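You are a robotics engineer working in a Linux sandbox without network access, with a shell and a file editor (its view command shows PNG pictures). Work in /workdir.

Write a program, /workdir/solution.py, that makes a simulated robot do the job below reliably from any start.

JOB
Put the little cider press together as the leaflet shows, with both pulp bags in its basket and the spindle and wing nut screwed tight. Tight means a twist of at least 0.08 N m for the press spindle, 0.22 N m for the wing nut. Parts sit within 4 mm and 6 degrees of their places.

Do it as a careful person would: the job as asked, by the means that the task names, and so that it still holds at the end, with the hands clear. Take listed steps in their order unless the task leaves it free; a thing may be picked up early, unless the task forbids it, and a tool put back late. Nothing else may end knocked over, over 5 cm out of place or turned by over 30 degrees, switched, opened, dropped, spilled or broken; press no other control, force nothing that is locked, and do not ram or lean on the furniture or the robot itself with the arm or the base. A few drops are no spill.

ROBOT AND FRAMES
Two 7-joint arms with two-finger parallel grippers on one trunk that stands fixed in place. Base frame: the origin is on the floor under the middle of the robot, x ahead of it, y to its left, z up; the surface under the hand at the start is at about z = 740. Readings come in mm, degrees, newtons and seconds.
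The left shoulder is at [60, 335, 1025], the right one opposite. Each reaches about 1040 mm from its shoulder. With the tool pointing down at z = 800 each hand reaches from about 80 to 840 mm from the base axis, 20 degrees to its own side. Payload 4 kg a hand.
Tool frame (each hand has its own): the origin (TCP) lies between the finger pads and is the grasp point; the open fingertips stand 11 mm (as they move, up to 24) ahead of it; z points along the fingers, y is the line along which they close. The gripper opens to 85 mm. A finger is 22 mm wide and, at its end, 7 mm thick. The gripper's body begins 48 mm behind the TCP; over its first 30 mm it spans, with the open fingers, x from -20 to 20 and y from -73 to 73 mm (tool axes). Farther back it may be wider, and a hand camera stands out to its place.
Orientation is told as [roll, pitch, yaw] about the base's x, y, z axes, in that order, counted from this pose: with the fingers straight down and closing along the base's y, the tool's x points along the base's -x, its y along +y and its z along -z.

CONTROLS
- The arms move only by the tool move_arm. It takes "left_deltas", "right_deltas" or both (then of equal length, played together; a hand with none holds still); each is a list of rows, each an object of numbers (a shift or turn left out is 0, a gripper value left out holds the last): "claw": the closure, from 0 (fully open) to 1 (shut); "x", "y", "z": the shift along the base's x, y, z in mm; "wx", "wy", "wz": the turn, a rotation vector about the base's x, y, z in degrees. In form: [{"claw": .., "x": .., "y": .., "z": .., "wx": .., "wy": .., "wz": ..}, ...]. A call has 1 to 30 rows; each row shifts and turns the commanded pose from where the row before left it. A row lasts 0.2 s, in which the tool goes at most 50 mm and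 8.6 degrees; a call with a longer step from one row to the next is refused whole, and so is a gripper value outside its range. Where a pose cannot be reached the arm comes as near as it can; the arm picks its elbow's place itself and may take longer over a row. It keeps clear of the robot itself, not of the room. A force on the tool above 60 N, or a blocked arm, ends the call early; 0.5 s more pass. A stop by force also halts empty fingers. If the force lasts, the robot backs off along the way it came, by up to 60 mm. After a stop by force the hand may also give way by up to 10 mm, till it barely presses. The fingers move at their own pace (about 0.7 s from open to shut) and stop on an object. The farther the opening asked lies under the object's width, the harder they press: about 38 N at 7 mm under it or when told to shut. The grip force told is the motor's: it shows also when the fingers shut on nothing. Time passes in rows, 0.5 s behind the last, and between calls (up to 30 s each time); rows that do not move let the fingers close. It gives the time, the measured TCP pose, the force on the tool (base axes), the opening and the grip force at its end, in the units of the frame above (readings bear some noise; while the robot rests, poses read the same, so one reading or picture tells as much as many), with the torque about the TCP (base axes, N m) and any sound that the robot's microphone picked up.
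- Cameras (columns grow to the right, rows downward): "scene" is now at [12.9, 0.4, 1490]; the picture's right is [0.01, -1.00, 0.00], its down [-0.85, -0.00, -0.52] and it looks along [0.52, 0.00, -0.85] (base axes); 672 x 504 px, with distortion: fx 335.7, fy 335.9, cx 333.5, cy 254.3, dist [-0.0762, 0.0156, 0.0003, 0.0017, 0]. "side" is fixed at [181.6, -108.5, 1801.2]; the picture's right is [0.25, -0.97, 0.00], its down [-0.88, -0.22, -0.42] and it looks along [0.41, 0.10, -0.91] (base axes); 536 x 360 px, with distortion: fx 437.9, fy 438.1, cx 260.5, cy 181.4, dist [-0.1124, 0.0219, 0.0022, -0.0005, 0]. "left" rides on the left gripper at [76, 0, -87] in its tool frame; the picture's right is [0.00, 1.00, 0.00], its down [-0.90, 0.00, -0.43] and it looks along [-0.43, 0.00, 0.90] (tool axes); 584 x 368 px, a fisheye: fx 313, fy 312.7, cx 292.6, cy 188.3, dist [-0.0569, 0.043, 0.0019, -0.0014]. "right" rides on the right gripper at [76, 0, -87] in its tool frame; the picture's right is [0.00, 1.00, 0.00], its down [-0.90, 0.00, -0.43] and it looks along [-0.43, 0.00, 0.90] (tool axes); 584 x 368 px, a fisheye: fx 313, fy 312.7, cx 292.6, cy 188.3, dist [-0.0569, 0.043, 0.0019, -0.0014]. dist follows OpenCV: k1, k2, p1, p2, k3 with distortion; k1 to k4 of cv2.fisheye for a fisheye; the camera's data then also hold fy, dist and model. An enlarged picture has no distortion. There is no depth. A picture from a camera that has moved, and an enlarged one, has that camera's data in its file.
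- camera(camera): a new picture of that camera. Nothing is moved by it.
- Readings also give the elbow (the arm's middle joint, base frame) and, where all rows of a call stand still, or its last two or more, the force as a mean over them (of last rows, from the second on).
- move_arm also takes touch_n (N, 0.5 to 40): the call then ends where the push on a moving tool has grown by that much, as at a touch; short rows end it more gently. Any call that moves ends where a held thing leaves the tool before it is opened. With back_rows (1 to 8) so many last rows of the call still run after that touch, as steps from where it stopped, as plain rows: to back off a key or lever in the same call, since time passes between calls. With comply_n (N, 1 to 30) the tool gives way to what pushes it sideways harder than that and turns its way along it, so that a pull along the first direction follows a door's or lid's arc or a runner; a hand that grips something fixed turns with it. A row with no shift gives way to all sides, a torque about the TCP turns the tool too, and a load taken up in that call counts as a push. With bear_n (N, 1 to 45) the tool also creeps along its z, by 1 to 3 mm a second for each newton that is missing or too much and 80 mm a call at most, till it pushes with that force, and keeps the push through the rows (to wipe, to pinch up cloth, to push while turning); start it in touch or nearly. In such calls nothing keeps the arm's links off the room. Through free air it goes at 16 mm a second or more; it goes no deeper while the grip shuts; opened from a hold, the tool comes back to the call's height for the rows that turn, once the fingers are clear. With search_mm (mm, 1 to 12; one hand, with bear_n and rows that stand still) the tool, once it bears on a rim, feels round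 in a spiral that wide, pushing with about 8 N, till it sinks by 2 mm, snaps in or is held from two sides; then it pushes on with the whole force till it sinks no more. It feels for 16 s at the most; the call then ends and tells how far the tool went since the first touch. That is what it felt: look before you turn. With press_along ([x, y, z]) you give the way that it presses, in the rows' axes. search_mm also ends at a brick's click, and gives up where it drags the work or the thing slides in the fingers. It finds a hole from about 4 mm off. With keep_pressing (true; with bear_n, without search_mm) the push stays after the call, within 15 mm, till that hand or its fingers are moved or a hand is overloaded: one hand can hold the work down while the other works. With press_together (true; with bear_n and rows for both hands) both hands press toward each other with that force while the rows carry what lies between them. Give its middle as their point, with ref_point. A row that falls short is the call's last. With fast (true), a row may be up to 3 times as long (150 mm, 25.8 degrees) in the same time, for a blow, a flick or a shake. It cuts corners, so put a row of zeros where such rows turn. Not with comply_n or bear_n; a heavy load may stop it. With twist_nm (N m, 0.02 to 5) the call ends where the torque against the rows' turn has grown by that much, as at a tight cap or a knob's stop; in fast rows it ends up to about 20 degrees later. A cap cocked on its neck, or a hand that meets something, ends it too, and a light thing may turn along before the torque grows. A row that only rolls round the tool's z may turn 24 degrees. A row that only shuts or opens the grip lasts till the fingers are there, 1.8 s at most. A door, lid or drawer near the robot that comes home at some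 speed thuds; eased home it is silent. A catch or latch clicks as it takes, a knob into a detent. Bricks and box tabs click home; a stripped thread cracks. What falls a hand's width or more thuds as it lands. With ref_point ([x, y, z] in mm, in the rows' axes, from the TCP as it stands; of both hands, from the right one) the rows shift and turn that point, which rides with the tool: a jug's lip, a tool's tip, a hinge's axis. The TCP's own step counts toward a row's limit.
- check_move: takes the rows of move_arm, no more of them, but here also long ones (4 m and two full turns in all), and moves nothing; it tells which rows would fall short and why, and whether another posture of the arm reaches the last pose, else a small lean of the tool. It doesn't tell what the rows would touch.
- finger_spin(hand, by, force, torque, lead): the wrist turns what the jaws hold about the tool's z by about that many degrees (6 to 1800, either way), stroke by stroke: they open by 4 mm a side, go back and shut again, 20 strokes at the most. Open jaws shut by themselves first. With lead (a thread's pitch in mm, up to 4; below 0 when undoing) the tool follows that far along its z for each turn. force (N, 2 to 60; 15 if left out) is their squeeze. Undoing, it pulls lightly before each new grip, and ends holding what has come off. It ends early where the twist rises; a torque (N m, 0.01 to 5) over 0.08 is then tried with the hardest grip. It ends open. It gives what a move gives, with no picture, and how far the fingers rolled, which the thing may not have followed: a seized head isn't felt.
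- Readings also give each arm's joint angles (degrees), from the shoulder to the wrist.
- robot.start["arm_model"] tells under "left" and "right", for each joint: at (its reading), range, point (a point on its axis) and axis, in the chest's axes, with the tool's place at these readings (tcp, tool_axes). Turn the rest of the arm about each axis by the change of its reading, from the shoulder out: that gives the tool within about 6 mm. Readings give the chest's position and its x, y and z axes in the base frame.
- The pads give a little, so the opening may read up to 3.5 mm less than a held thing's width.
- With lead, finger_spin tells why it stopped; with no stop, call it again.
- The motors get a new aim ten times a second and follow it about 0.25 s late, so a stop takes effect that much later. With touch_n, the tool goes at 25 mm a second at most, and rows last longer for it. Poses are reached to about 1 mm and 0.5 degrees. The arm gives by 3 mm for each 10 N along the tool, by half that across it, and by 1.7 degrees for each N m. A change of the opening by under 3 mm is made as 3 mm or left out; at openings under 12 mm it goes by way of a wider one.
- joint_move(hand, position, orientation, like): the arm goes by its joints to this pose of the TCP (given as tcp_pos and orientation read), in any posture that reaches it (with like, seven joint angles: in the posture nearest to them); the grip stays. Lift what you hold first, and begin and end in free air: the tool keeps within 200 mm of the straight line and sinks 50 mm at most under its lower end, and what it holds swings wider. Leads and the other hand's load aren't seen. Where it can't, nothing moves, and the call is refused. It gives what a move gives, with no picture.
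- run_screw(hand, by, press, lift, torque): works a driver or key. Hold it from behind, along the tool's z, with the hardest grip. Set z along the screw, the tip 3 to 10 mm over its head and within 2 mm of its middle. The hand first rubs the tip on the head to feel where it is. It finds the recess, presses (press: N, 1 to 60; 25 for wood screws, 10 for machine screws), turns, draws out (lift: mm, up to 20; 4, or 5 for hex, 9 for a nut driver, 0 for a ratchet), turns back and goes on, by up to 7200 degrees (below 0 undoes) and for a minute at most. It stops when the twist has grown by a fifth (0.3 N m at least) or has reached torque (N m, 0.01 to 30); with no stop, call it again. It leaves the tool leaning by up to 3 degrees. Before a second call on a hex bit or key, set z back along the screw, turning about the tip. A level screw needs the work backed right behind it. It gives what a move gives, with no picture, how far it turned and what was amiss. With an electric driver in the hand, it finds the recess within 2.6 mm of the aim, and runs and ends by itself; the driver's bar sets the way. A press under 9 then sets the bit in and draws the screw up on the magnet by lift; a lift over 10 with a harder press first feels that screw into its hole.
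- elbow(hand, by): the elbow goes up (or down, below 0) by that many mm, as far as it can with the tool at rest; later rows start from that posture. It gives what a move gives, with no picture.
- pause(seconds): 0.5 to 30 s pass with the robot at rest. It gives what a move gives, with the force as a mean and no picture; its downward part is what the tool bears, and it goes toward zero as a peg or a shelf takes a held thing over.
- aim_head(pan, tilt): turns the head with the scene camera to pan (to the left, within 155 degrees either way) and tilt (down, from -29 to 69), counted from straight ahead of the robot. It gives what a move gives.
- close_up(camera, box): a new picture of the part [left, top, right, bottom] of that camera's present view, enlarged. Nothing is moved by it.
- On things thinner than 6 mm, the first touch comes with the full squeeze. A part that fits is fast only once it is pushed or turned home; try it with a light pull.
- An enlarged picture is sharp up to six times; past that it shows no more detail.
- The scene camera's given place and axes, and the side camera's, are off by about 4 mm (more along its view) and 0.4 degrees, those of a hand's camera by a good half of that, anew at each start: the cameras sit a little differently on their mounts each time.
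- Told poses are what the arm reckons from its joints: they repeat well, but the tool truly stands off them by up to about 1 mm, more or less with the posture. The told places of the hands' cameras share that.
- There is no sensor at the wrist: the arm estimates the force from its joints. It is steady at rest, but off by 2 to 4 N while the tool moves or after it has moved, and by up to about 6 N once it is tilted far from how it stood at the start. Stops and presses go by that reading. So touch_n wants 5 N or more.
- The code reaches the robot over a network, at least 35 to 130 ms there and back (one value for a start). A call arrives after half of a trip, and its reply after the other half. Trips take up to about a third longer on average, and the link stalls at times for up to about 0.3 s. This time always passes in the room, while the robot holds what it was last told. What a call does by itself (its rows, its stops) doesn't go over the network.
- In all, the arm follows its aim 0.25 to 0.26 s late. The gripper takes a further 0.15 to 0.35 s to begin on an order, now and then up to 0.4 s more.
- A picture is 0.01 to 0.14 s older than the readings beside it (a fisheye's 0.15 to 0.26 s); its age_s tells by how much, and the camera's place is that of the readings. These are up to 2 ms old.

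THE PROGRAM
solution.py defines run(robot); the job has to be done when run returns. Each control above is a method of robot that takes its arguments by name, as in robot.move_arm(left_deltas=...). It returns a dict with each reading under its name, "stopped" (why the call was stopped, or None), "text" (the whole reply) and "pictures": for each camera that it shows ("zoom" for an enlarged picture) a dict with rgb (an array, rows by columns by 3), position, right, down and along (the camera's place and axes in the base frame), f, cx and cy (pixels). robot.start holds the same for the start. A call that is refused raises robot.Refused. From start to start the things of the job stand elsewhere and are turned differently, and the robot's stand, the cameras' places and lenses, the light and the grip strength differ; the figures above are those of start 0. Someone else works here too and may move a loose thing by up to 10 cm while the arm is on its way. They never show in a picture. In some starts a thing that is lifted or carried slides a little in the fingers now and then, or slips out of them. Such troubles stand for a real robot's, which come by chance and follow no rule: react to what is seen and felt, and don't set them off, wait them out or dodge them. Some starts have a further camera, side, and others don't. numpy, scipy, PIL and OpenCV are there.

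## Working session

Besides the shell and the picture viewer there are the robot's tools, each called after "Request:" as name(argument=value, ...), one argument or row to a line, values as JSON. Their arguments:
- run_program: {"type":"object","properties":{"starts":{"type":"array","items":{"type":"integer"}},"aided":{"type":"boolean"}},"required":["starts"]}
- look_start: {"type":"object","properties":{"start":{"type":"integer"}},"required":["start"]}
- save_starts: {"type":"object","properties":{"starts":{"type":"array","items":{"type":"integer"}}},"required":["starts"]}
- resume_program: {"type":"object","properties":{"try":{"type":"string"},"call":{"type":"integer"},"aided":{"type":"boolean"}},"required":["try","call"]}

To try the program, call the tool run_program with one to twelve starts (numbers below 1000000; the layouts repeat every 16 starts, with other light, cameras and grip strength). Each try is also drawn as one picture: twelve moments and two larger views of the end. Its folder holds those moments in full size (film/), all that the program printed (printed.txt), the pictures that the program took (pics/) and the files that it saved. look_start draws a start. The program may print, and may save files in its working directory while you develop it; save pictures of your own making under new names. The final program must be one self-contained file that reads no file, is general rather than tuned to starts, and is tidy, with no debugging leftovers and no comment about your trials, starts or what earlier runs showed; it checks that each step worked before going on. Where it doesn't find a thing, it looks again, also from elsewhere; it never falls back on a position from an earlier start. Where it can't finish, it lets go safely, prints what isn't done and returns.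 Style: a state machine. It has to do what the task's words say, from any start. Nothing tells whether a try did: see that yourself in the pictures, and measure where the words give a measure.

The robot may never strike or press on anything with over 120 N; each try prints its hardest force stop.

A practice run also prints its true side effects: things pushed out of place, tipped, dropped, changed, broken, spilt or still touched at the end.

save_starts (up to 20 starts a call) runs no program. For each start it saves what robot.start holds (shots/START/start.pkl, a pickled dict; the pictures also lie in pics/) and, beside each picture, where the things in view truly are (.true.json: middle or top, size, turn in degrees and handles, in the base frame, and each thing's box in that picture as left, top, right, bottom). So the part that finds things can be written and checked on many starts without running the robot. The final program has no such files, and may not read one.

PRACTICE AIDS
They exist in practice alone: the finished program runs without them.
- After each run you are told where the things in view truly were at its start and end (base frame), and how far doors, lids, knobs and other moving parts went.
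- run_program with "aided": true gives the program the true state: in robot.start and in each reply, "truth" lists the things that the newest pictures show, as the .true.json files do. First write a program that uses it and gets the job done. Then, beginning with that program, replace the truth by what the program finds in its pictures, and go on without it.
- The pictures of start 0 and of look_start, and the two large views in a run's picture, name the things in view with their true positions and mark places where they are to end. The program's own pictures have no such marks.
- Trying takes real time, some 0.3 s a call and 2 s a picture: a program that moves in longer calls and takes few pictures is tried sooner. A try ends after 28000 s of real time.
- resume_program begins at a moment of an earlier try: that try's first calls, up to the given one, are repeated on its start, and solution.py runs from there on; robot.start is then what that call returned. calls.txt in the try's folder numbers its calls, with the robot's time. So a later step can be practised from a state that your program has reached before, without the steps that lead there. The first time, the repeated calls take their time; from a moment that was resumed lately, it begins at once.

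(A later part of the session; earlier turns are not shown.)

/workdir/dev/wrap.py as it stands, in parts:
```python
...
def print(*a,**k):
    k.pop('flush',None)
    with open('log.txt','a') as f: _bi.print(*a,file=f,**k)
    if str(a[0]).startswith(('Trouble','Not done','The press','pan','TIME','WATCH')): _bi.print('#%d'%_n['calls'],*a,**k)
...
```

```bash
cd /workdir; cat /tmp/s1.py; timeout 60 python3 /tmp/s1.py | head -70; cat dev/dbg.py
```

```text
exec(open('/workdir/dev/vis.py').read())
import re,os
for d in sorted(glob.glob('runs/03[34]_start*')):
    n=int(d.split('start')[1]); L=open(d+'/log.txt').read().split('\n'); tp=[p for k,p in truth(n) if k=='pan'][0]; done=[]
    for f in states(d[5:],'CHECK'):
        j=state(f)
        if j.plan.part.kind is not BAG: continue
        c=int(os.path.basename(f)[2:6]); key=tuple(j.plan.seat.pose.p)
        if key in done: continue
        done.append(key)
        i=[k for k,l in enumerate(L) if l.startswith('#%d '%c) and 'CHECK' in l][0]
        m=re.search(r'TRUE-est (\[.*?\]) yaw (\S+) tilt (\d+)',L[i+1]); e=np.array(eval(m[1]))
        ld=[l for l in L[i-8:i] if ' load ' in l][-1]; le=np.array(eval(re.search(r'TRUE-est (\[.*?\])',ld)[1])); lr=re.search(r'load (\[.*?\] \[.*?\])',ld)[1]
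        place=j.bench.pan.pose*j.plan.goal; pe=place.R.T@(j.bench.pan.pose.p-tp.p); sg=1 if j.plan.grip.yaw==0 else -1
        a=j.plan.arm; held=(place*Pose.at(z=42.5)).inverse()*Pose()
        print(d[5:],'g%4d'%(sg*1),'act-aim',rnd(e[:2]),'aim-true',rnd(pe[:2]),'act-true',rnd(e[:2]+pe[:2]),'yaw',m[2],'t',m[3],'loaderr',rnd((place.R.T@le)[:2]),lr,'placeyaw %.0f'%place.yaw)
033_start16 g  -1 act-aim [-2.8, 2.6] aim-true [0.8, -0.3] act-true [-2.0, 2.3] yaw -0 t 0 loaderr [-1.0, 0.1] [-0.3, -0.0, -0.1] [0.3, -0.2, -0.0] placeyaw 8
033_start19 g  -1 act-aim [-1.7, -1.0] aim-true [-0.3, 1.0] act-true [-2.0, 0.0] yaw -0 t 0 loaderr [-1.0, -0.3] [0.2, -0.2, 1.9] [0.2, -0.7, -0.0] placeyaw -15
033_start19 g   1 act-aim [-2.5, 0.8] aim-true [0.3, -1.0] act-true [-2.2, -0.2] yaw 1 t 0 loaderr [1.0, 0.3] [1.6, 0.2, -2.2] [-0.1, -0.7, -0.4] placeyaw 165
033_start23 g   1 act-aim [-1.9, -1.2] aim-true [-29.0, -4.7] act-true [-30.9, -5.9] yaw 1 t 0 loaderr [2.0, -0.0] [0.7, -0.0, -2.2] [-0.3, -0.8, 0.1] placeyaw 1
033_start23 g   1 act-aim [-0.9, -1.0] aim-true [28.8, 4.8] act-true [27.9, 3.8] yaw -0 t 0 loaderr [2.0, -1.0] [0.8, 0.4, -0.3] [-0.4, -0.6, -0.1] placeyaw -179
033_start27 g  -1 act-aim [-1.7, -3.7] aim-true [-0.1, 0.9] act-true [-1.8, -2.8] yaw -2 t 0 loaderr [1.4, -1.7] [-1.0, -0.2, 0.0] [0.2, 0.3, -0.3] placeyaw -66
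033_start27 g   1 act-aim [-2.6, 1.9] aim-true [0.1, -0.9] act-true [-2.5, 1.0] yaw 1 t 0 loaderr [1.3, 0.5] [-0.3, -0.0, -0.1] [0.2, -0.7, 0.0] placeyaw 114
033_start33 g  -1 act-aim [-2.3, 0.3] aim-true [-0.1, 0.5] act-true [-2.4, 0.8] yaw 1 t 0 loaderr [0.0, 0.0] [-0.9, 0.0, -0.5] [0.1, 0.1, 0.1] placeyaw -92
033_start33 g   1 act-aim [-1.6, 0.2] aim-true [0.1, -0.5] act-true [-1.5, -0.3] yaw -0 t 0 loaderr [2.0, 1.1] [0.3, -0.1, 0.4] [-0.0, -1.0, 0.2] placeyaw 88
033_start36 g  -1 act-aim [-1.3, -0.9] aim-true [-0.7, -0.3] act-true [-2.0, -1.2] yaw -1 t 0 loaderr [1.0, -0.1] [-0.6, -0.1, -0.6] [0.2, 0.1, 0.3] placeyaw 5
033_start36 g  -1 act-aim [-3.4, 1.7] aim-true [0.7, 0.3] act-true [-2.7, 2.0] yaw -1 t 0 loaderr [-0.9, 1.1] [-0.7, 0.3, -0.0] [0.3, 0.3, -0.3] placeyaw -175
034_start65 g  -1 act-aim [-1.7, -0.7] aim-true [-0.8, 1.5] act-true [-2.5, 0.8] yaw -0 t 0 loaderr [0.0, 0.0] [-0.2, 0.4, -0.6] [0.1, -0.2, -0.3] placeyaw -92
034_start65 g   1 act-aim [-4.0, -7.8] aim-true [0.8, -1.5] act-true [-3.2, -9.3] yaw -13 t 15 loaderr [1.0, 1.0] [-0.3, -0.2, 0.0] [0.2, -0.0, -0.4] placeyaw 88
034_start67 g  -1 act-aim [-1.6, 0.8] aim-true [-0.7, 0.2] act-true [-2.3, 1.0] yaw -1 t 0 loaderr [1.0, 0.3] [-0.7, -0.2, -0.6] [-0.0, 0.1, 0.7] placeyaw -15
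034_start67 g   1 act-aim [-2.7, -1.0] aim-true [0.7, -0.2] act-true [-2.0, -1.2] yaw -0 t 0 loaderr [0.0, 0.0] [0.3, 0.2, 0.1] [0.0, -0.8, -0.2] placeyaw 165
034_start68 g  -1 act-aim [-2.4, -0.3] aim-true [0.5, 0.3] act-true [-1.9, 0.0] yaw 3 t 0 loaderr [-3.1, -0.8] [0.4, 0.2, -0.2] [0.2, 0.3, -0.2] placeyaw 4
034_start68 g  -1 act-aim [-2.5, 3.3] aim-true [-0.1, -0.2] act-true [-2.6, 3.1] yaw 3 t 0 loaderr [0.1, 1.0] [-0.6, 0.3, -0.4] [0.1, -0.1, -0.2] placeyaw -176
034_start70 g  -1 act-aim [-2.0, 1.7] aim-true [0.1, -0.9] act-true [-1.9, 0.8] yaw 1 t 0 loaderr [0.0, 0.0] [-0.5, 0.1, -1.1] [-0.0, -0.2, -0.3] placeyaw -85
034_start70 g   1 act-aim [-2.8, -0.9] aim-true [-0.1, 0.9] act-true [-2.9, 0.0] yaw 2 t 0 loaderr [1.0, -0.1] [-0.2, -0.6, 0.1] [0.0, 0.1, -0.8] placeyaw 95
034_start72 g  -1 act-aim [-3.0, -1.1] aim-true [0.6, 1.0] act-true [-2.4, -0.1] yaw 0 t 0 loaderr [-1.9, -0.5] [-0.1, 0.1, -0.5] [-0.1, -0.7, -0.0] placeyaw -15
034_start72 g   1 act-aim [-2.2, 0.8] aim-true [-0.6, -1.0] act-true [-2.8, -0.2] yaw -2 t 0 loaderr [1.7, 1.5] [1.0, 0.0, -1.8] [-0.0, -0.6, -0.4] placeyaw 165
034_start73 g  -1 act-aim [-1.7, -0.5] aim-true [-1.1, -0.0] act-true [-2.8, -0.5] yaw 0 t 0 loaderr [2.0, 0.4] [-0.9, -0.2, -0.6] [-0.0, 0.1, -0.1] placeyaw -12
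034_start73 g   1 act-aim [-2.2, -3.8] aim-true [1.1, 0.0] act-true [-1.1, -3.8] yaw -4 t 0 loaderr [0.0, 0.0] [0.4, -0.4, -2.1] [0.2, -0.1, 0.4] placeyaw 168
034_start75 g  -1 act-aim [-2.5, 1.4] aim-true [0.2, -0.7] act-true [-2.3, 0.7] yaw -1 t 0 loaderr [0.0, 0.0] [-0.8, -0.1, -0.5] [0.1, -0.1, -0.2] placeyaw -65
034_start76 g   1 act-aim [-1.0, 0.6] aim-true [-0.9, -0.0] act-true [-1.9, 0.6] yaw 0 t 0 loaderr [2.2, -0.3] [1.5, -0.2, -1.2] [0.1, -0.7, -0.5] placeyaw -109
034_start76 g  -1 act-aim [-2.7, 0.9] aim-true [0.9, 0.0] act-true [-1.8, 0.9] yaw -1 t 0 loaderr [-1.3, 0.6] [-0.3, -0.2, -0.5] [-0.0, -0.2, 0.3] placeyaw 71
034_start77 g   1 act-aim [-2.2, 1.2] aim-true [0.4, 0.3] act-true [-1.8, 1.5] yaw -2 t 0 loaderr [-0.0, -1.0] [-0.4, 0.3, 0.6] [0.2, -0.7, 0.0] placeyaw -89
034_start77 g   1 act-aim [-1.8, 0.9] aim-true [-0.4, -0.3] act-true [-2.2, 0.6] yaw 1 t 0 loaderr [1.0, 1.0] [-0.2, -0.4, 0.3] [0.2, 0.0, -0.1] placeyaw 91
034_start78 g  -1 act-aim [-1.8, 0.3] aim-true [-0.4, 0.6] act-true [-2.2, 0.9] yaw -0 t 0 loaderr [1.0, -0.1] [-0.2, 0.1, -0.9] [-0.0, -0.0, 0.1] placeyaw -83
034_start78 g   1 act-aim [-2.3, 3.4] aim-true [0.4, -0.6] act-true [-1.9, 2.8] yaw 5 t 0 loaderr [-0.9, 1.1] [0.3, -0.3, 0.3] [0.2, -0.2, 0.0] placeyaw 97

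import pickle as _pk
def ps(p): return '(%.1f %.1f %.1f yaw %.1f tilt %.1f)'%(*p.p,p.yaw,p.tilt)
def rnd(x,n=1): return np.round(np.array(x,float),n).tolist()
def draw(view,prisms,pose,im=None,col=(0,255,0)):
    if im is None: im=view.rgb[:,:,::-1].copy()
    P,_,_,_=contour(prisms,pose,view.eye); P=pose(P); P=P[view.shows(P)]
    for u in view.project(P): cv2.circle(im,tuple(np.round(u*16).astype(int)),12,col,-1,cv2.LINE_AA,4)
    return im
def keep(name,view,*bodies):
    im=view.rgb[:,:,::-1].copy()
    for (pr,po),c in zip(bodies,[(0,255,0),(255,255,0),(255,0,255),(0,255,255)]*9): draw(view,pr,po,im,c)
    cv2.imwrite(name+'.png',im)
    d=dict(view.__dict__); d['cache']={}
    def enc(x):
        if isinstance(x,Pose): return ('P',x.p,x.R)
        if isinstance(x,Prism): return ('Q',x.__dict__)
        if isinstance(x,View): return ('V',{k:enc(v) for k,v in dict(x.__dict__,cache={}).items()})
        if isinstance(x,(list,tuple)): return [enc(y) for y in x]
        return x
    _pk.dump(({k:enc(v) for k,v in d.items()},enc(bodies)),open(name+'.vw','wb'))
def tr(link,name,near):
    t=[t for t in link.readings.get('truth',[]) if name in t['name']]
    if not t: return None
    t=min(t,key=lambda t:np.linalg.norm(np.array(t['centre'])-near)); return t['centre'],t['yaw'],t['tilt']
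def extra(link): return [l for l in link.readings['text'].split('\n') if not l.startswith(('left_','right_','chest','head','t:','left joints','right joints'))]
def watchdog(cpu_seconds=60):
    """Ends a practice run whose program computes that long without calling the robot."""
    import threading,time,os,sys,traceback
    main=threading.get_ident(); state={'t':time.process_time()}
    def loop():
        while True:
            time.sleep(5)
            if time.process_time()-state['t']>cpu_seconds:
                print('WATCHDOG',''.join(traceback.format_stack(sys._current_frames()[main])),flush=True)
                import ctypes; ctypes.pythonapi.PyThreadState_SetAsyncExc(ctypes.c_ulong(main),ctypes.py_object(SystemExit)); time.sleep(10); os._exit(3)
    threading.Thread(target=loop,daemon=True).start()
    inner=Link.call
    def call(self,name,**a):
        state['t']=time.process_time()
        return inner(self,name,**a)
    Link.call=call
```

```bash
cd /workdir; for s in 16 22 17 72 21 26; do echo "== $s"; grep -a -n "PICK pulp\| load \|look_at_pan\|DROP\|lower\|find pulp" runs/036_start$s/log.txt | cut -c1-170 | head -24; done; echo; grep -a -A14 "PICK pulp" runs/034_start65/log.txt | cut -c1-170 | tail -34
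```

```text
== 16
21:      #56 load [0.6, 0.1, -0.4] [-0.0, -0.2, -0.1] q(0.9, 0.9, 14) 
22:      #57 look_at_pan [-0.1, 0.5, 0.0] [0.0, 0.0, -0.1] q0.86
25:      lower True [0.4, -1.2, 10.3]
34:#86 t311 r398 PICK pulp bag right (736.5 -206.3 739.3 yaw -135.1 tilt 0.0)
35:      #89 find pulp bag 1.71 (737.6 -207.9 739.3 yaw -133.9 tilt 0.0) 
37:      #100 load [-1.7, 0.2, 2.0] [0.3, -0.5, -0.5] q(0.87, 0.92, 14) TRUE-est [-0.0, -1.0, 2.0] yaw -1 tilt 0/0.6
39:#104 t353 r444 PICK pulp bag left (420.0 100.0 739.3 yaw 0.0 tilt 0.0)
40:      #109 find pulp bag 1.73 (421.2 97.6 739.3 yaw -1.8 tilt 0.0) 
42:      #125 load [-1.3, 0.3, 0.2] [0.3, 0.5, -0.0] q(0.78, 0.81, 14) TRUE-est [-1.0, 1.0, 1.0] yaw 1 tilt 0/0.6
43:      #126 look_at_pan [-0.8, -0.3, 0.0] [0.0, 0.0, -0.1] q0.74
44:      lower True [1.4, -0.5, 42.7]
46:DROP A [0.9, 1.3, 17.7] yaw 1 tilt 4
== 22
21:      #57 load [0.1, 0.1, -0.3] [-0.1, -0.1, -0.0] q(0.91, 0.92, 14) 
22:      #58 look_at_pan [-0.2, -0.0, 0.0] [0.0, 0.0, 0.1] q0.98
25:      lower True [0.2, -0.8, 10.7]
34:#87 t303 r393 PICK pulp bag right (466.8 -261.4 739.7 yaw -39.6 tilt 0.0)
35:      #90 find pulp bag 1.63 (464.2 -260.5 739.7 yaw -41.3 tilt 0.0) 
37:      #102 load [-0.2, 0.1, 2.8] [-0.7, 0.2, 0.1] q(0.87, 0.87, 14) TRUE-est [1.0, 1.0, 3.0] yaw 0 tilt 1/0.6
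39:#106 t338 r430 PICK pulp bag left (560.0 -140.0 739.7 yaw -30.0 tilt 0.0)
40:      #111 find pulp bag 1.83 (562.3 -139.8 739.7 yaw -29.2 tilt 0.0) 
42:      #125 load [0.6, 0.5, -0.4] [0.1, -0.6, -0.4] q(0.81, 0.81, 14) TRUE-est [-0.0, 1.0, -2.0] yaw 1 tilt 3/0.7
43:      #126 look_at_pan [0.1, 0.0, 0.0] [0.0, 0.0, -0.1] q0.87
44:      lower True [-0.1, 0.2, 44.0]
46:DROP A [21.5, -7.8, 0.3] yaw -9 tilt 32
== 17
21:      #55 load [0.2, 0.0, -0.4] [-0.1, 0.2, 0.0] q(0.91, 0.91, 14) 
22:      #56 look_at_pan [0.4, 0.1, 0.0] [0.0, 0.0, 0.1] q0.98
25:      lower True [0.7, 0.4, 11.0]
35:#86 t317 r403 PICK pulp bag left (662.1 87.9 739.9 yaw 7.8 tilt 0.0)
36:      #90 find pulp bag 1.88 (662.5 89.1 739.9 yaw 7.8 tilt 0.0) 
38:      #104 load [-0.5, 0.0, -0.9] [0.1, -0.2, -0.1] q(0.85, 0.85, 14) TRUE-est [-0.0, 2.0, -1.0] yaw 1 tilt 0/0.3
39:      #105 look_at_pan [0.0, -0.4, 0.0] [0.0, 0.0, 0.1] q0.90
40:      lower True [-0.8, -0.1, 41.9]
42:DROP A [-4.0, -0.9, 0.1] yaw -0 tilt 0
== 72
21:      #56 load [0.3, 0.4, -0.0] [0.2, -0.1, -0.0] q(0.9, 0.9, 14) 
22:      #57 look_at_pan [0.4, -0.1, 0.0] [0.0, 0.0, 0.0] q0.98
25:      lower True [0.8, -0.6, 10.4]
34:#86 t304 r395 PICK pulp bag left (551.0 -90.4 739.4 yaw 107.8 tilt 0.0)
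35:      #90 find pulp bag 1.69 (547.4 -91.0 739.4 yaw 106.6 tilt 0.0) 
37:      #102 load [-0.3, 0.5, -0.8] [0.3, -1.1, -0.7] q(0.89, 0.89, 14) TRUE-est [-1.0, 0.0, -1.0] yaw 1 tilt 1/1.3
38:      #103 look_at_pan [0.4, -0.2, 0.0] [0.0, 0.0, 0.1] q0.84
39:      lower True [0.5, -0.1, 41.4]
41:DROP A [0.2, 0.4, 0.6] yaw 0 tilt 0
== 21
21:      #55 load [-0.6, 0.2, 23.0] [-0.2, -0.7, -0.1] q(0.87, 0.93, 14) 
22:      #56 look_at_pan [0.3, 0.6, 0.0] [0.0, 0.0, 0.0] q0.96
24:      lower True [1.2, -2.2, -3.8]
33:#86 t312 r399 PICK pulp bag left (573.5 -47.9 740.7 yaw 123.8 tilt 0.0)
34:      #90 find pulp bag 1.64 (571.2 -49.6 740.7 yaw 122.4 tilt 0.0) 
36:      #106 load [0.0, -0.1, 0.1] [-0.2, -0.8, -0.2] q(0.81, 0.81, 14) TRUE-est [1.0, -0.0, -1.0] yaw 0 tilt 0/1.0
37:      #107 look_at_pan [-0.2, -0.3, 0.0] [0.0, 0.0, -0.2] q0.85
38:      lower True [0.1, -0.1, 42.6]
40:DROP A [-2.6, -0.4, -0.7] yaw 1 tilt 0
44:      #142 load [-2.3, 0.2, 6.8] [-0.2, -0.1, -0.4] q(0.39, 0.62, 74) TRUE-est [0.0, 8.0, 6.0] yaw -1 tilt 0/0.1
46:DROP B [-2.6, -0.4, -0.7] yaw -1 tilt 0
48:      #168 load [0.5, 0.1, 0.3] [0.2, -0.9, -0.0] q(0.73, 0.73, 14) TRUE-est [1.0, -0.0, -1.0] yaw -0 tilt 0/0.6
49:DROP C [-2.6, 1.6, -0.7] yaw -0 tilt 0
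53:      #203 load [1.4, 0.2, -0.5] [-0.3, -0.7, 0.6] q(0.69, 0.83, 74) TRUE-est [1.0, -1.0, -2.0] yaw -1 tilt 0/0.8
54:DROP D [-2.6, -0.4, -0.7] yaw -0 tilt 0
56:      #226 load [-1.5, 0.1, 6.0] [-0.3, -2.6, -0.2] q(0.45, 0.63, 74) TRUE-est [1.0, 8.0, 4.0] yaw -0 tilt 0/2.8
58:DROP B [-0.6, 0.6, -0.7] yaw -0 tilt 0
60:      #252 load [-0.4, 0.1, 6.1] [-0.5, -0.5, 0.1] q(0.36, 0.64, 74) TRUE-est [0.0, 6.0, 5.0] yaw -1 tilt 0/0.7
62:DROP C [0.4, -0.4, -0.7] yaw -2 tilt 0
66:      #288 load [1.1, -0.7, 1.7] [-0.1, 0.5, -0.0] q(0.69, 0.76, 74) TRUE-est [2.0, 1.0, 1.0] yaw 0 tilt 1/0.6
67:DROP D [-2.6, 1.6, -0.7] yaw 1 tilt 0
69:      #313 load [2.0, 0.1, -0.2] [0.0, -0.8, -0.1] q(0.7, 0.83, 74) TRUE-est [1.0, -1.0, -2.0] yaw -0 tilt 0/0.9
70:DROP B [-2.6, 1.6, -0.7] yaw -0 tilt 0
74:      #350 load [0.6, -0.5, 2.2] [0.5, 3.7, 0.4] q(0.45, 0.74, 74) TRUE-est [1.0, 0.0, -0.0] yaw -4 tilt 3/3.6
== 26
21:      #55 load [0.2, 0.2, -0.6] [0.1, -0.1, 0.0] q(0.91, 0.92, 14) 
22:      #56 look_at_pan [-0.0, 0.3, 0.0] [0.0, 0.0, 0.1] q0.96
25:      lower True [0.4, 0.6, 11.1]
35:#86 t299 r376 PICK pulp bag left (340.4 -113.6 739.5 yaw 158.0 tilt 0.0)
36:      #89 find pulp bag 1.52 (336.3 -111.2 739.5 yaw 157.0 tilt 0.0) 
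38:      #104 load [0.1, 0.1, -0.7] [0.2, -0.6, -0.0] q(0.74, 0.74, 14) TRUE-est [-1.0, -1.0, -1.0] yaw 0 tilt 0/0.9
39:      #105 look_at_pan [0.3, 0.1, 0.0] [0.0, 0.0, -0.2] q0.81
40:      lower True [0.2, 0.2, 41.5]
42:DROP A [-1.7, -0.2, 0.5] yaw 0 tilt 0
44:      #135 load [1.5, 0.3, -0.6] [0.0, -0.5, -0.1] q(0.63, 0.78, 74) TRUE-est [-1.0, -1.0, -1.0] yaw 1 tilt 0/0.5
45:DROP B [-1.5, -1.2, 0.5] yaw 0 tilt 0
47:      #161 load [0.7, -0.2, 5.4] [0.3, -0.6, 0.5] q(0.38, 0.61, 74) TRUE-est [2.0, 5.0, 4.0] yaw 3 tilt 0/0.8
49:DROP C [-1.1, 1.9, 0.5] yaw 3 tilt 0
51:      #187 load [0.5, -0.4, 2.5] [0.3, -0.1, 0.4] q(0.64, 0.69, 74) TRUE-est [1.0, 1.0, 2.0] yaw 2 tilt 2/0.4
52:DROP D [-1.7, -0.2, 0.5] yaw 2 tilt 0
54:      #212 load [-0.6, -0.4, 1.4] [0.5, 0.8, 0.1] q(0.67, 0.73, 74) TRUE-est [0.0, 0.0, 2.0] yaw 1 tilt 0/1.1
56:DROP B [0.1, 1.1, 0.5] yaw 6 tilt 0
58:      #234 load [1.4, -0.7, 0.8] [0.4, 0.7, 0.4] q(0.69, 0.74, 74) TRUE-est [0.0, -1.0, 1.0] yaw 0 tilt 0/0.6
59:DROP C [-0.5, 4.1, 0.5] yaw 13 tilt 0
61:      #258 load [1.0, -0.6, 1.0] [0.0, 0.3, 0.3] q(0.65, 0.75, 74) TRUE-est [1.0, 0.0, 1.0] yaw 2 tilt 0/0.4
62:DROP D [-1.7, -0.2, 0.5] yaw 2 tilt 0

#460 t938 r1467 SURVEY 
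      survey pan 1.47, lp bag 1.08, board 1.88, board 0.87, block 1.69, block 1.43, ng nut 1.57, washer 1.24
#469 t945 r1483 FIND_PAN 
      #471 pan (516.6 171.9 740.0 yaw -113.1 tilt 0.0) q0.46
      #473 pan (517.0 172.3 740.0 yaw -89.7 tilt 0.0) q0.59
#473 t960 r1502 PICK pulp bag left (473.9 23.9 740.0 yaw 109.7 tilt 0.0)
      #477 find pulp bag 0.77 (493.4 13.4 740.0 yaw 102.1 tilt 0.0)
Trouble while the robot takes the part: the pulp bag is not where it was seen.
#477 t969 r1512 RECOVER 
#478 t972 r1514 SURVEY 
      survey pan 1.49, lp bag 0.86, board 1.86, board 1.76, block 1.67, block 1.44, ng nut 1.56, washer 1.22
#487 t977 r1531 FIND_PAN 
      #489 pan (517.2 171.5 740.0 yaw -95.4 tilt 0.0) q0.56
#489 t987 r1542 SEEK 
      #492 find pulp bag 0.00 None
      #494 find pulp bag 0.00 None
      #496 find pulp bag 0.00 None
      #498 find pulp bag 0.00 None
      #501 find pulp bag 0.00 None
      #503 find pulp bag 0.00 None
--
#519 t1035 r1610 PICK pulp bag left (450.1 14.9 740.0 yaw -71.6 tilt 0.0)
      #521 find pulp bag 0.00 None
Trouble while the robot takes the part: the pulp bag is not where it was seen.
#521 t1039 r1614 RECOVER 
#522 t1041 r1616 SURVEY 
      survey pan 1.48, lp bag 1.12, board 1.86, board 0.83, block 1.67, block 1.40, ng nut 1.58, washer 1.23
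#531 t1046 r1632 FIND_PAN 
      #533 pan (517.1 172.2 740.0 yaw -95.3 tilt 0.0) q0.56
#533 t1054 r1642 PICK pulp bag left (475.5 24.3 740.0 yaw 110.4 tilt 0.0)
      #535 find pulp bag 0.77 (494.4 13.4 740.0 yaw 104.2 tilt 0.0)
Trouble while the robot takes the part: the pulp bag is not where it was seen.
#535 t1058 r1647 RECOVER 
pan (517.2 171.5 740.0 yaw -95.4 tilt 0.0) calls 535 t 1057.9 real 1647
```

```bash
cd /workdir; cat dev/vis.py; ls runs/034_start65 | grep -i "load" | tail -12
```

```text
import sys,pickle,glob
for f in sorted(glob.glob('/workdir/src/[a-z]_*.py')): exec(compile(open(f).read(),f,'exec'))
def load(f): return pickle.load(open(f,'rb'))
def draw(view,prisms,pose,im=None,col=(0,255,0),sc=1):
    if im is None: im=cv2.resize(view.rgb[:,:,::-1],None,fx=sc,fy=sc,interpolation=cv2.INTER_CUBIC).copy()
    P,_,_,_=contour(prisms,pose,view.eye); P=pose(P); P=P[view.shows(P)]
    for u in view.project(P): cv2.circle(im,tuple(np.round(((u+.5)*sc-.5)*16).astype(int)),14,col,-1,cv2.LINE_AA,4)
    return im
def ps(p): return '(%.1f %.1f %.1f yaw %.1f tilt %.1f)'%(*p.p,p.yaw,p.tilt)
def ortho(v,pose,z,half,sc,gain=1.,grid=10):
    n=int(2*half*sc); g=(np.arange(n)+.5)/sc-half; u,w=np.meshgrid(g,-g)
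    im=sample(v.rgb,v.project(pose(np.dstack([u,w,np.full_like(u,z)]))))[:,:,::-1]
    im=np.clip(im*float(gain),0,255).astype(np.uint8).copy()
    if grid:
        for x in np.arange(-int(half//grid)*grid,half,grid):
            for y in np.arange(-int(half//grid)*grid,half,grid): cv2.circle(im,(int((x+half)*sc),int((half-y)*sc)),1 if (x and y) else 2,(0,255,0),-1)
    return im
def tri(obs):
    A=np.zeros((3,3));b=np.zeros(3)
    for v,uv in obs:
        d=unit(v.on_level(uv,v.eye[2]-100)-v.eye); M=np.eye(3)-np.outer(d,d); A+=M;b+=M@v.eye
    return np.round(np.linalg.solve(A,b),1)
def loadvw(f):
    d,bodies=pickle.load(open(f,'rb'))
    def dec(x):
        if isinstance(x,tuple) and len(x)==3 and isinstance(x[0],str) and x[0]=='P': return Pose(x[1],x[2])
        if isinstance(x,tuple) and len(x)==2 and isinstance(x[0],str) and x[0]=='Q':
            q=Prism.__new__(Prism); q.levels=[]; q.__dict__.update(x[1]); return q
        if isinstance(x,tuple) and len(x)==2 and isinstance(x[0],str) and x[0]=='V':
            w=View.__new__(View); w.__dict__.update({k:dec(y) for k,y in x[1].items()}); return w
        if isinstance(x,list): return [dec(y) for y in x]
        return x
    v=View.__new__(View); v.twins=[]; v.__dict__.update({k:dec(x) for k,x in d.items()})
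    return v,dec(bodies)
def rnd(x,n=1): return np.round(np.array(x,float),n).tolist()
import json
def truth(s):
    out=[]
    for t in json.load(open(f'/workdir/shots/{s%16}/pics/000_scene.true.json'))['things']:
        n=[k for k in ('pan','stave','hoop','bag','board','block') if k in t['name']][0]
        p=Pose.at(t['centre'][0],t['centre'][1],t['foot_top_z'][0],t['yaw']+(90 if n=='stave' else 0))
        if n=='pan': p=p*Pose.at(0,12)
        if n=='board': p=p*Pose.at(-24)
        out.append((n,p))
    return out
KINDS={k.name:k for k in (PAN,LEAFLET,RACK,HOLDER,STAVE,HOOP,SPINDLE,BAG,BOARD,BLOCK,WASHER,NUT)}
def state(f):
    name,tree=pickle.load(open(f,'rb')); memo={}
    def dec(t):
        if t is None: return None
        k=t[0]
        if k=='ref': return memo[t[1]]
        if k=='K': return KINDS[t[1]]
        if k=='L': return None
        if k=='set': return {dec(x) for x in t[1]}
        if k=='list': return [dec(x) for x in t[1]]
        if k=='tuple': return tuple(dec(x) for x in t[1])
        if k=='raw': return t[1]
        c=globals()[t[2]]; o=memo[t[1]]=c.__new__(c)
        for a,v in t[3].items(): o.__dict__[a]=dec(v)
        return o
    return dec(tree)
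def states(run,name='*'): return sorted(glob.glob(f'/workdir/runs/{run}/st*_{name}.pk'))
v0241_load.png
v0241_load.vw
v0274_load.png
v0274_load.vw
v0311_load.png
v0311_load.vw
v0363_load.png
v0363_load.vw
v0393_load.png
v0393_load.vw
v0416_load.png
v0416_load.vw
```

```bash
cd /workdir; sed -n '/PICK pulp/,$p' runs/034_start65/log.txt | cut -c1-150 | head -28; cat > /tmp/s2.py <<'E'
exec(open('/workdir/dev/vis.py').read())
import re,os
for d in sorted(glob.glob('runs/03[346]_start*')):
    L=open(d+'/log.txt').read().split('\n')
    for i,l in enumerate(L):
        m=re.match(r'\s+lower True (\[.*\])',l)
        if m and 35<eval(m[1])[2]<50: print(d[5:],m[1],end='; ')
E
timeout 60 python3 /tmp/s2.py
```

```text
#342 t747 r1220 PICK pulp bag left (663.3 91.6 740.0 yaw 7.9 tilt 0.0)
      #346 find pulp bag 1.86 (663.6 91.5 740.0 yaw 8.1 tilt 0.0)
#357 t774 r1247 SEAT 
      #363 load [-0.2, 0.4, -0.6] [0.1, -0.2, -0.3] q(0.73, 0.73, 14) TRUE-est [-0.0, -0.0, -1.0] yaw -0 tilt 0/0.3
      #364 look_at_pan [0.0, -0.1, 0.0] [0.0, 0.0, 0.7] q0.59
      lower True [0.4, 0.4, 42.2]
#373 t799 r1283 CHECK 
      #375 seated pulp bag [-1.9, -0.0, -0.2] [-0.1, 0.0, -0.5] q0.78 TRUE-est [-1.7, -0.7, -0.0] yaw -0 tilt 0/0.0
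      #377 seated pulp bag [-1.6, 0.9, 0.4] [-0.9, 0.2, -0.5] q0.84 TRUE-est [-1.7, -0.7, -0.0] yaw -0 tilt 0/0.0
#377 t804 r1291 PICK pulp bag right (640.9 -56.1 740.0 yaw 151.0 tilt 0.0)
      #381 find pulp bag 1.78 (638.9 -55.2 740.0 yaw 149.5 tilt 0.0)
#387 t825 r1311 SET_DOWN 
      #393 load [-0.7, -0.4, 0.8] [-0.2, -0.8, 0.2] q(0.9, 0.91, 14) TRUE-est [0.0, -1.0, 0.0] yaw 1 tilt 0/0.8
      #395 stop[r] stopped in row 6 (right hand): the force on the to F[-0.4, -0.8, -2.4] T[0.07, -0.08, -0.06] z841.2 
#397 t839 r1330 PICK pulp bag left (540.0 -80.0 740.0 yaw 120.0 tilt 0.0)
      #401 find pulp bag 1.56 (541.5 -82.6 740.0 yaw 120.2 tilt 0.0)
#410 t862 r1353 SEAT 
      #416 load [-0.3, -0.2, 0.0] [0.2, -0.0, -0.4] q(0.72, 0.72, 14) TRUE-est [-1.0, 1.0, 1.0] yaw 0 tilt 0/0.2
      #417 look_at_pan [0.1, -0.5, 0.0] [0.0, 0.0, 0.3] q0.52
      lower True [-0.1, 0.5, 42.3]
#426 t887 r1387 CHECK 
      #428 seated pulp bag [-2.7, -12.4, 0.1] [0.1, 0.0, -22.1] q0.42 TRUE-est [-4.0, -7.8, 7.0] yaw -13 tilt 15/0.0
      #430 seated pulp bag [-4.4, -7.1, -0.2] [0.0, -0.2, -12.6] q0.40 TRUE-est [-4.0, -7.8, 7.0] yaw -13 tilt 15/0.0
Trouble while the robot looks how the part sits: the pulp bag is not in its seat.
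#430 t892 r1396 RECOVER 
#431 t894 r1398 SURVEY 
      survey pan 1.51, lp bag 1.28, board 1.85, board 0.87, block 1.44, block 1.08, ng nut 1.57, washer 1.24
#440 t900 r1413 FIND_PAN 
033_start16 [-1.0, -0.1, 42.2]; 033_start19 [0.4, -0.7, 42.7]; 033_start19 [0.1, -0.5, 41.8]; 033_start23 [0.1, -0.1, 42.1]; 033_start23 [0.5, -0.3, 41.9]; 033_start27 [0.5, -0.1, 41.7]; 033_start27 [-0.1, -0.6, 41.9]; 033_start33 [0.1, 0.2, 41.4]; 033_start33 [-0.3, 0.4, 41.4]; 033_start36 [0.0, -0.5, 41.7]; 033_start36 [-0.3, 0.1, 42.3]; 034_start65 [0.4, 0.4, 42.2]; 034_start65 [-0.1, 0.5, 42.3]; 034_start67 [0.3, -0.1, 42.2]; 034_start67 [-0.6, 0.0, 41.7]; 034_start68 [-2.1, -0.2, 41.9]; 034_start68 [0.8, 0.2, 42.1]; 034_start70 [0.0, -0.0, 42.7]; 034_start70 [-0.4, 0.4, 41.7]; 034_start72 [0.1, 0.2, 42.4]; 034_start72 [0.1, 0.1, 42.0]; 034_start73 [-0.0, -0.7, 42.7]; 034_start73 [-0.2, 0.7, 43.6]; 034_start75 [0.6, 0.6, 42.9]; 034_start76 [-0.3, 0.1, 42.8]; 034_start76 [0.5, 0.1, 42.5]; 034_start77 [0.4, 0.1, 41.1]; 034_start77 [0.2, 0.0, 42.1]; 034_start78 [0.7, -0.3, 42.1]; 034_start78 [-0.2, 0.0, 41.9]; 036_start16 [1.4, -0.5, 42.7]; 036_start17 [-0.8, -0.1, 41.9]; 036_start21 [0.1, -0.1, 42.6]; 036_start22 [-0.1, 0.2, 44.0]; 036_start26 [0.2, 0.2, 41.5]; 036_start72 [0.5, -0.1, 41.4]; 
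```

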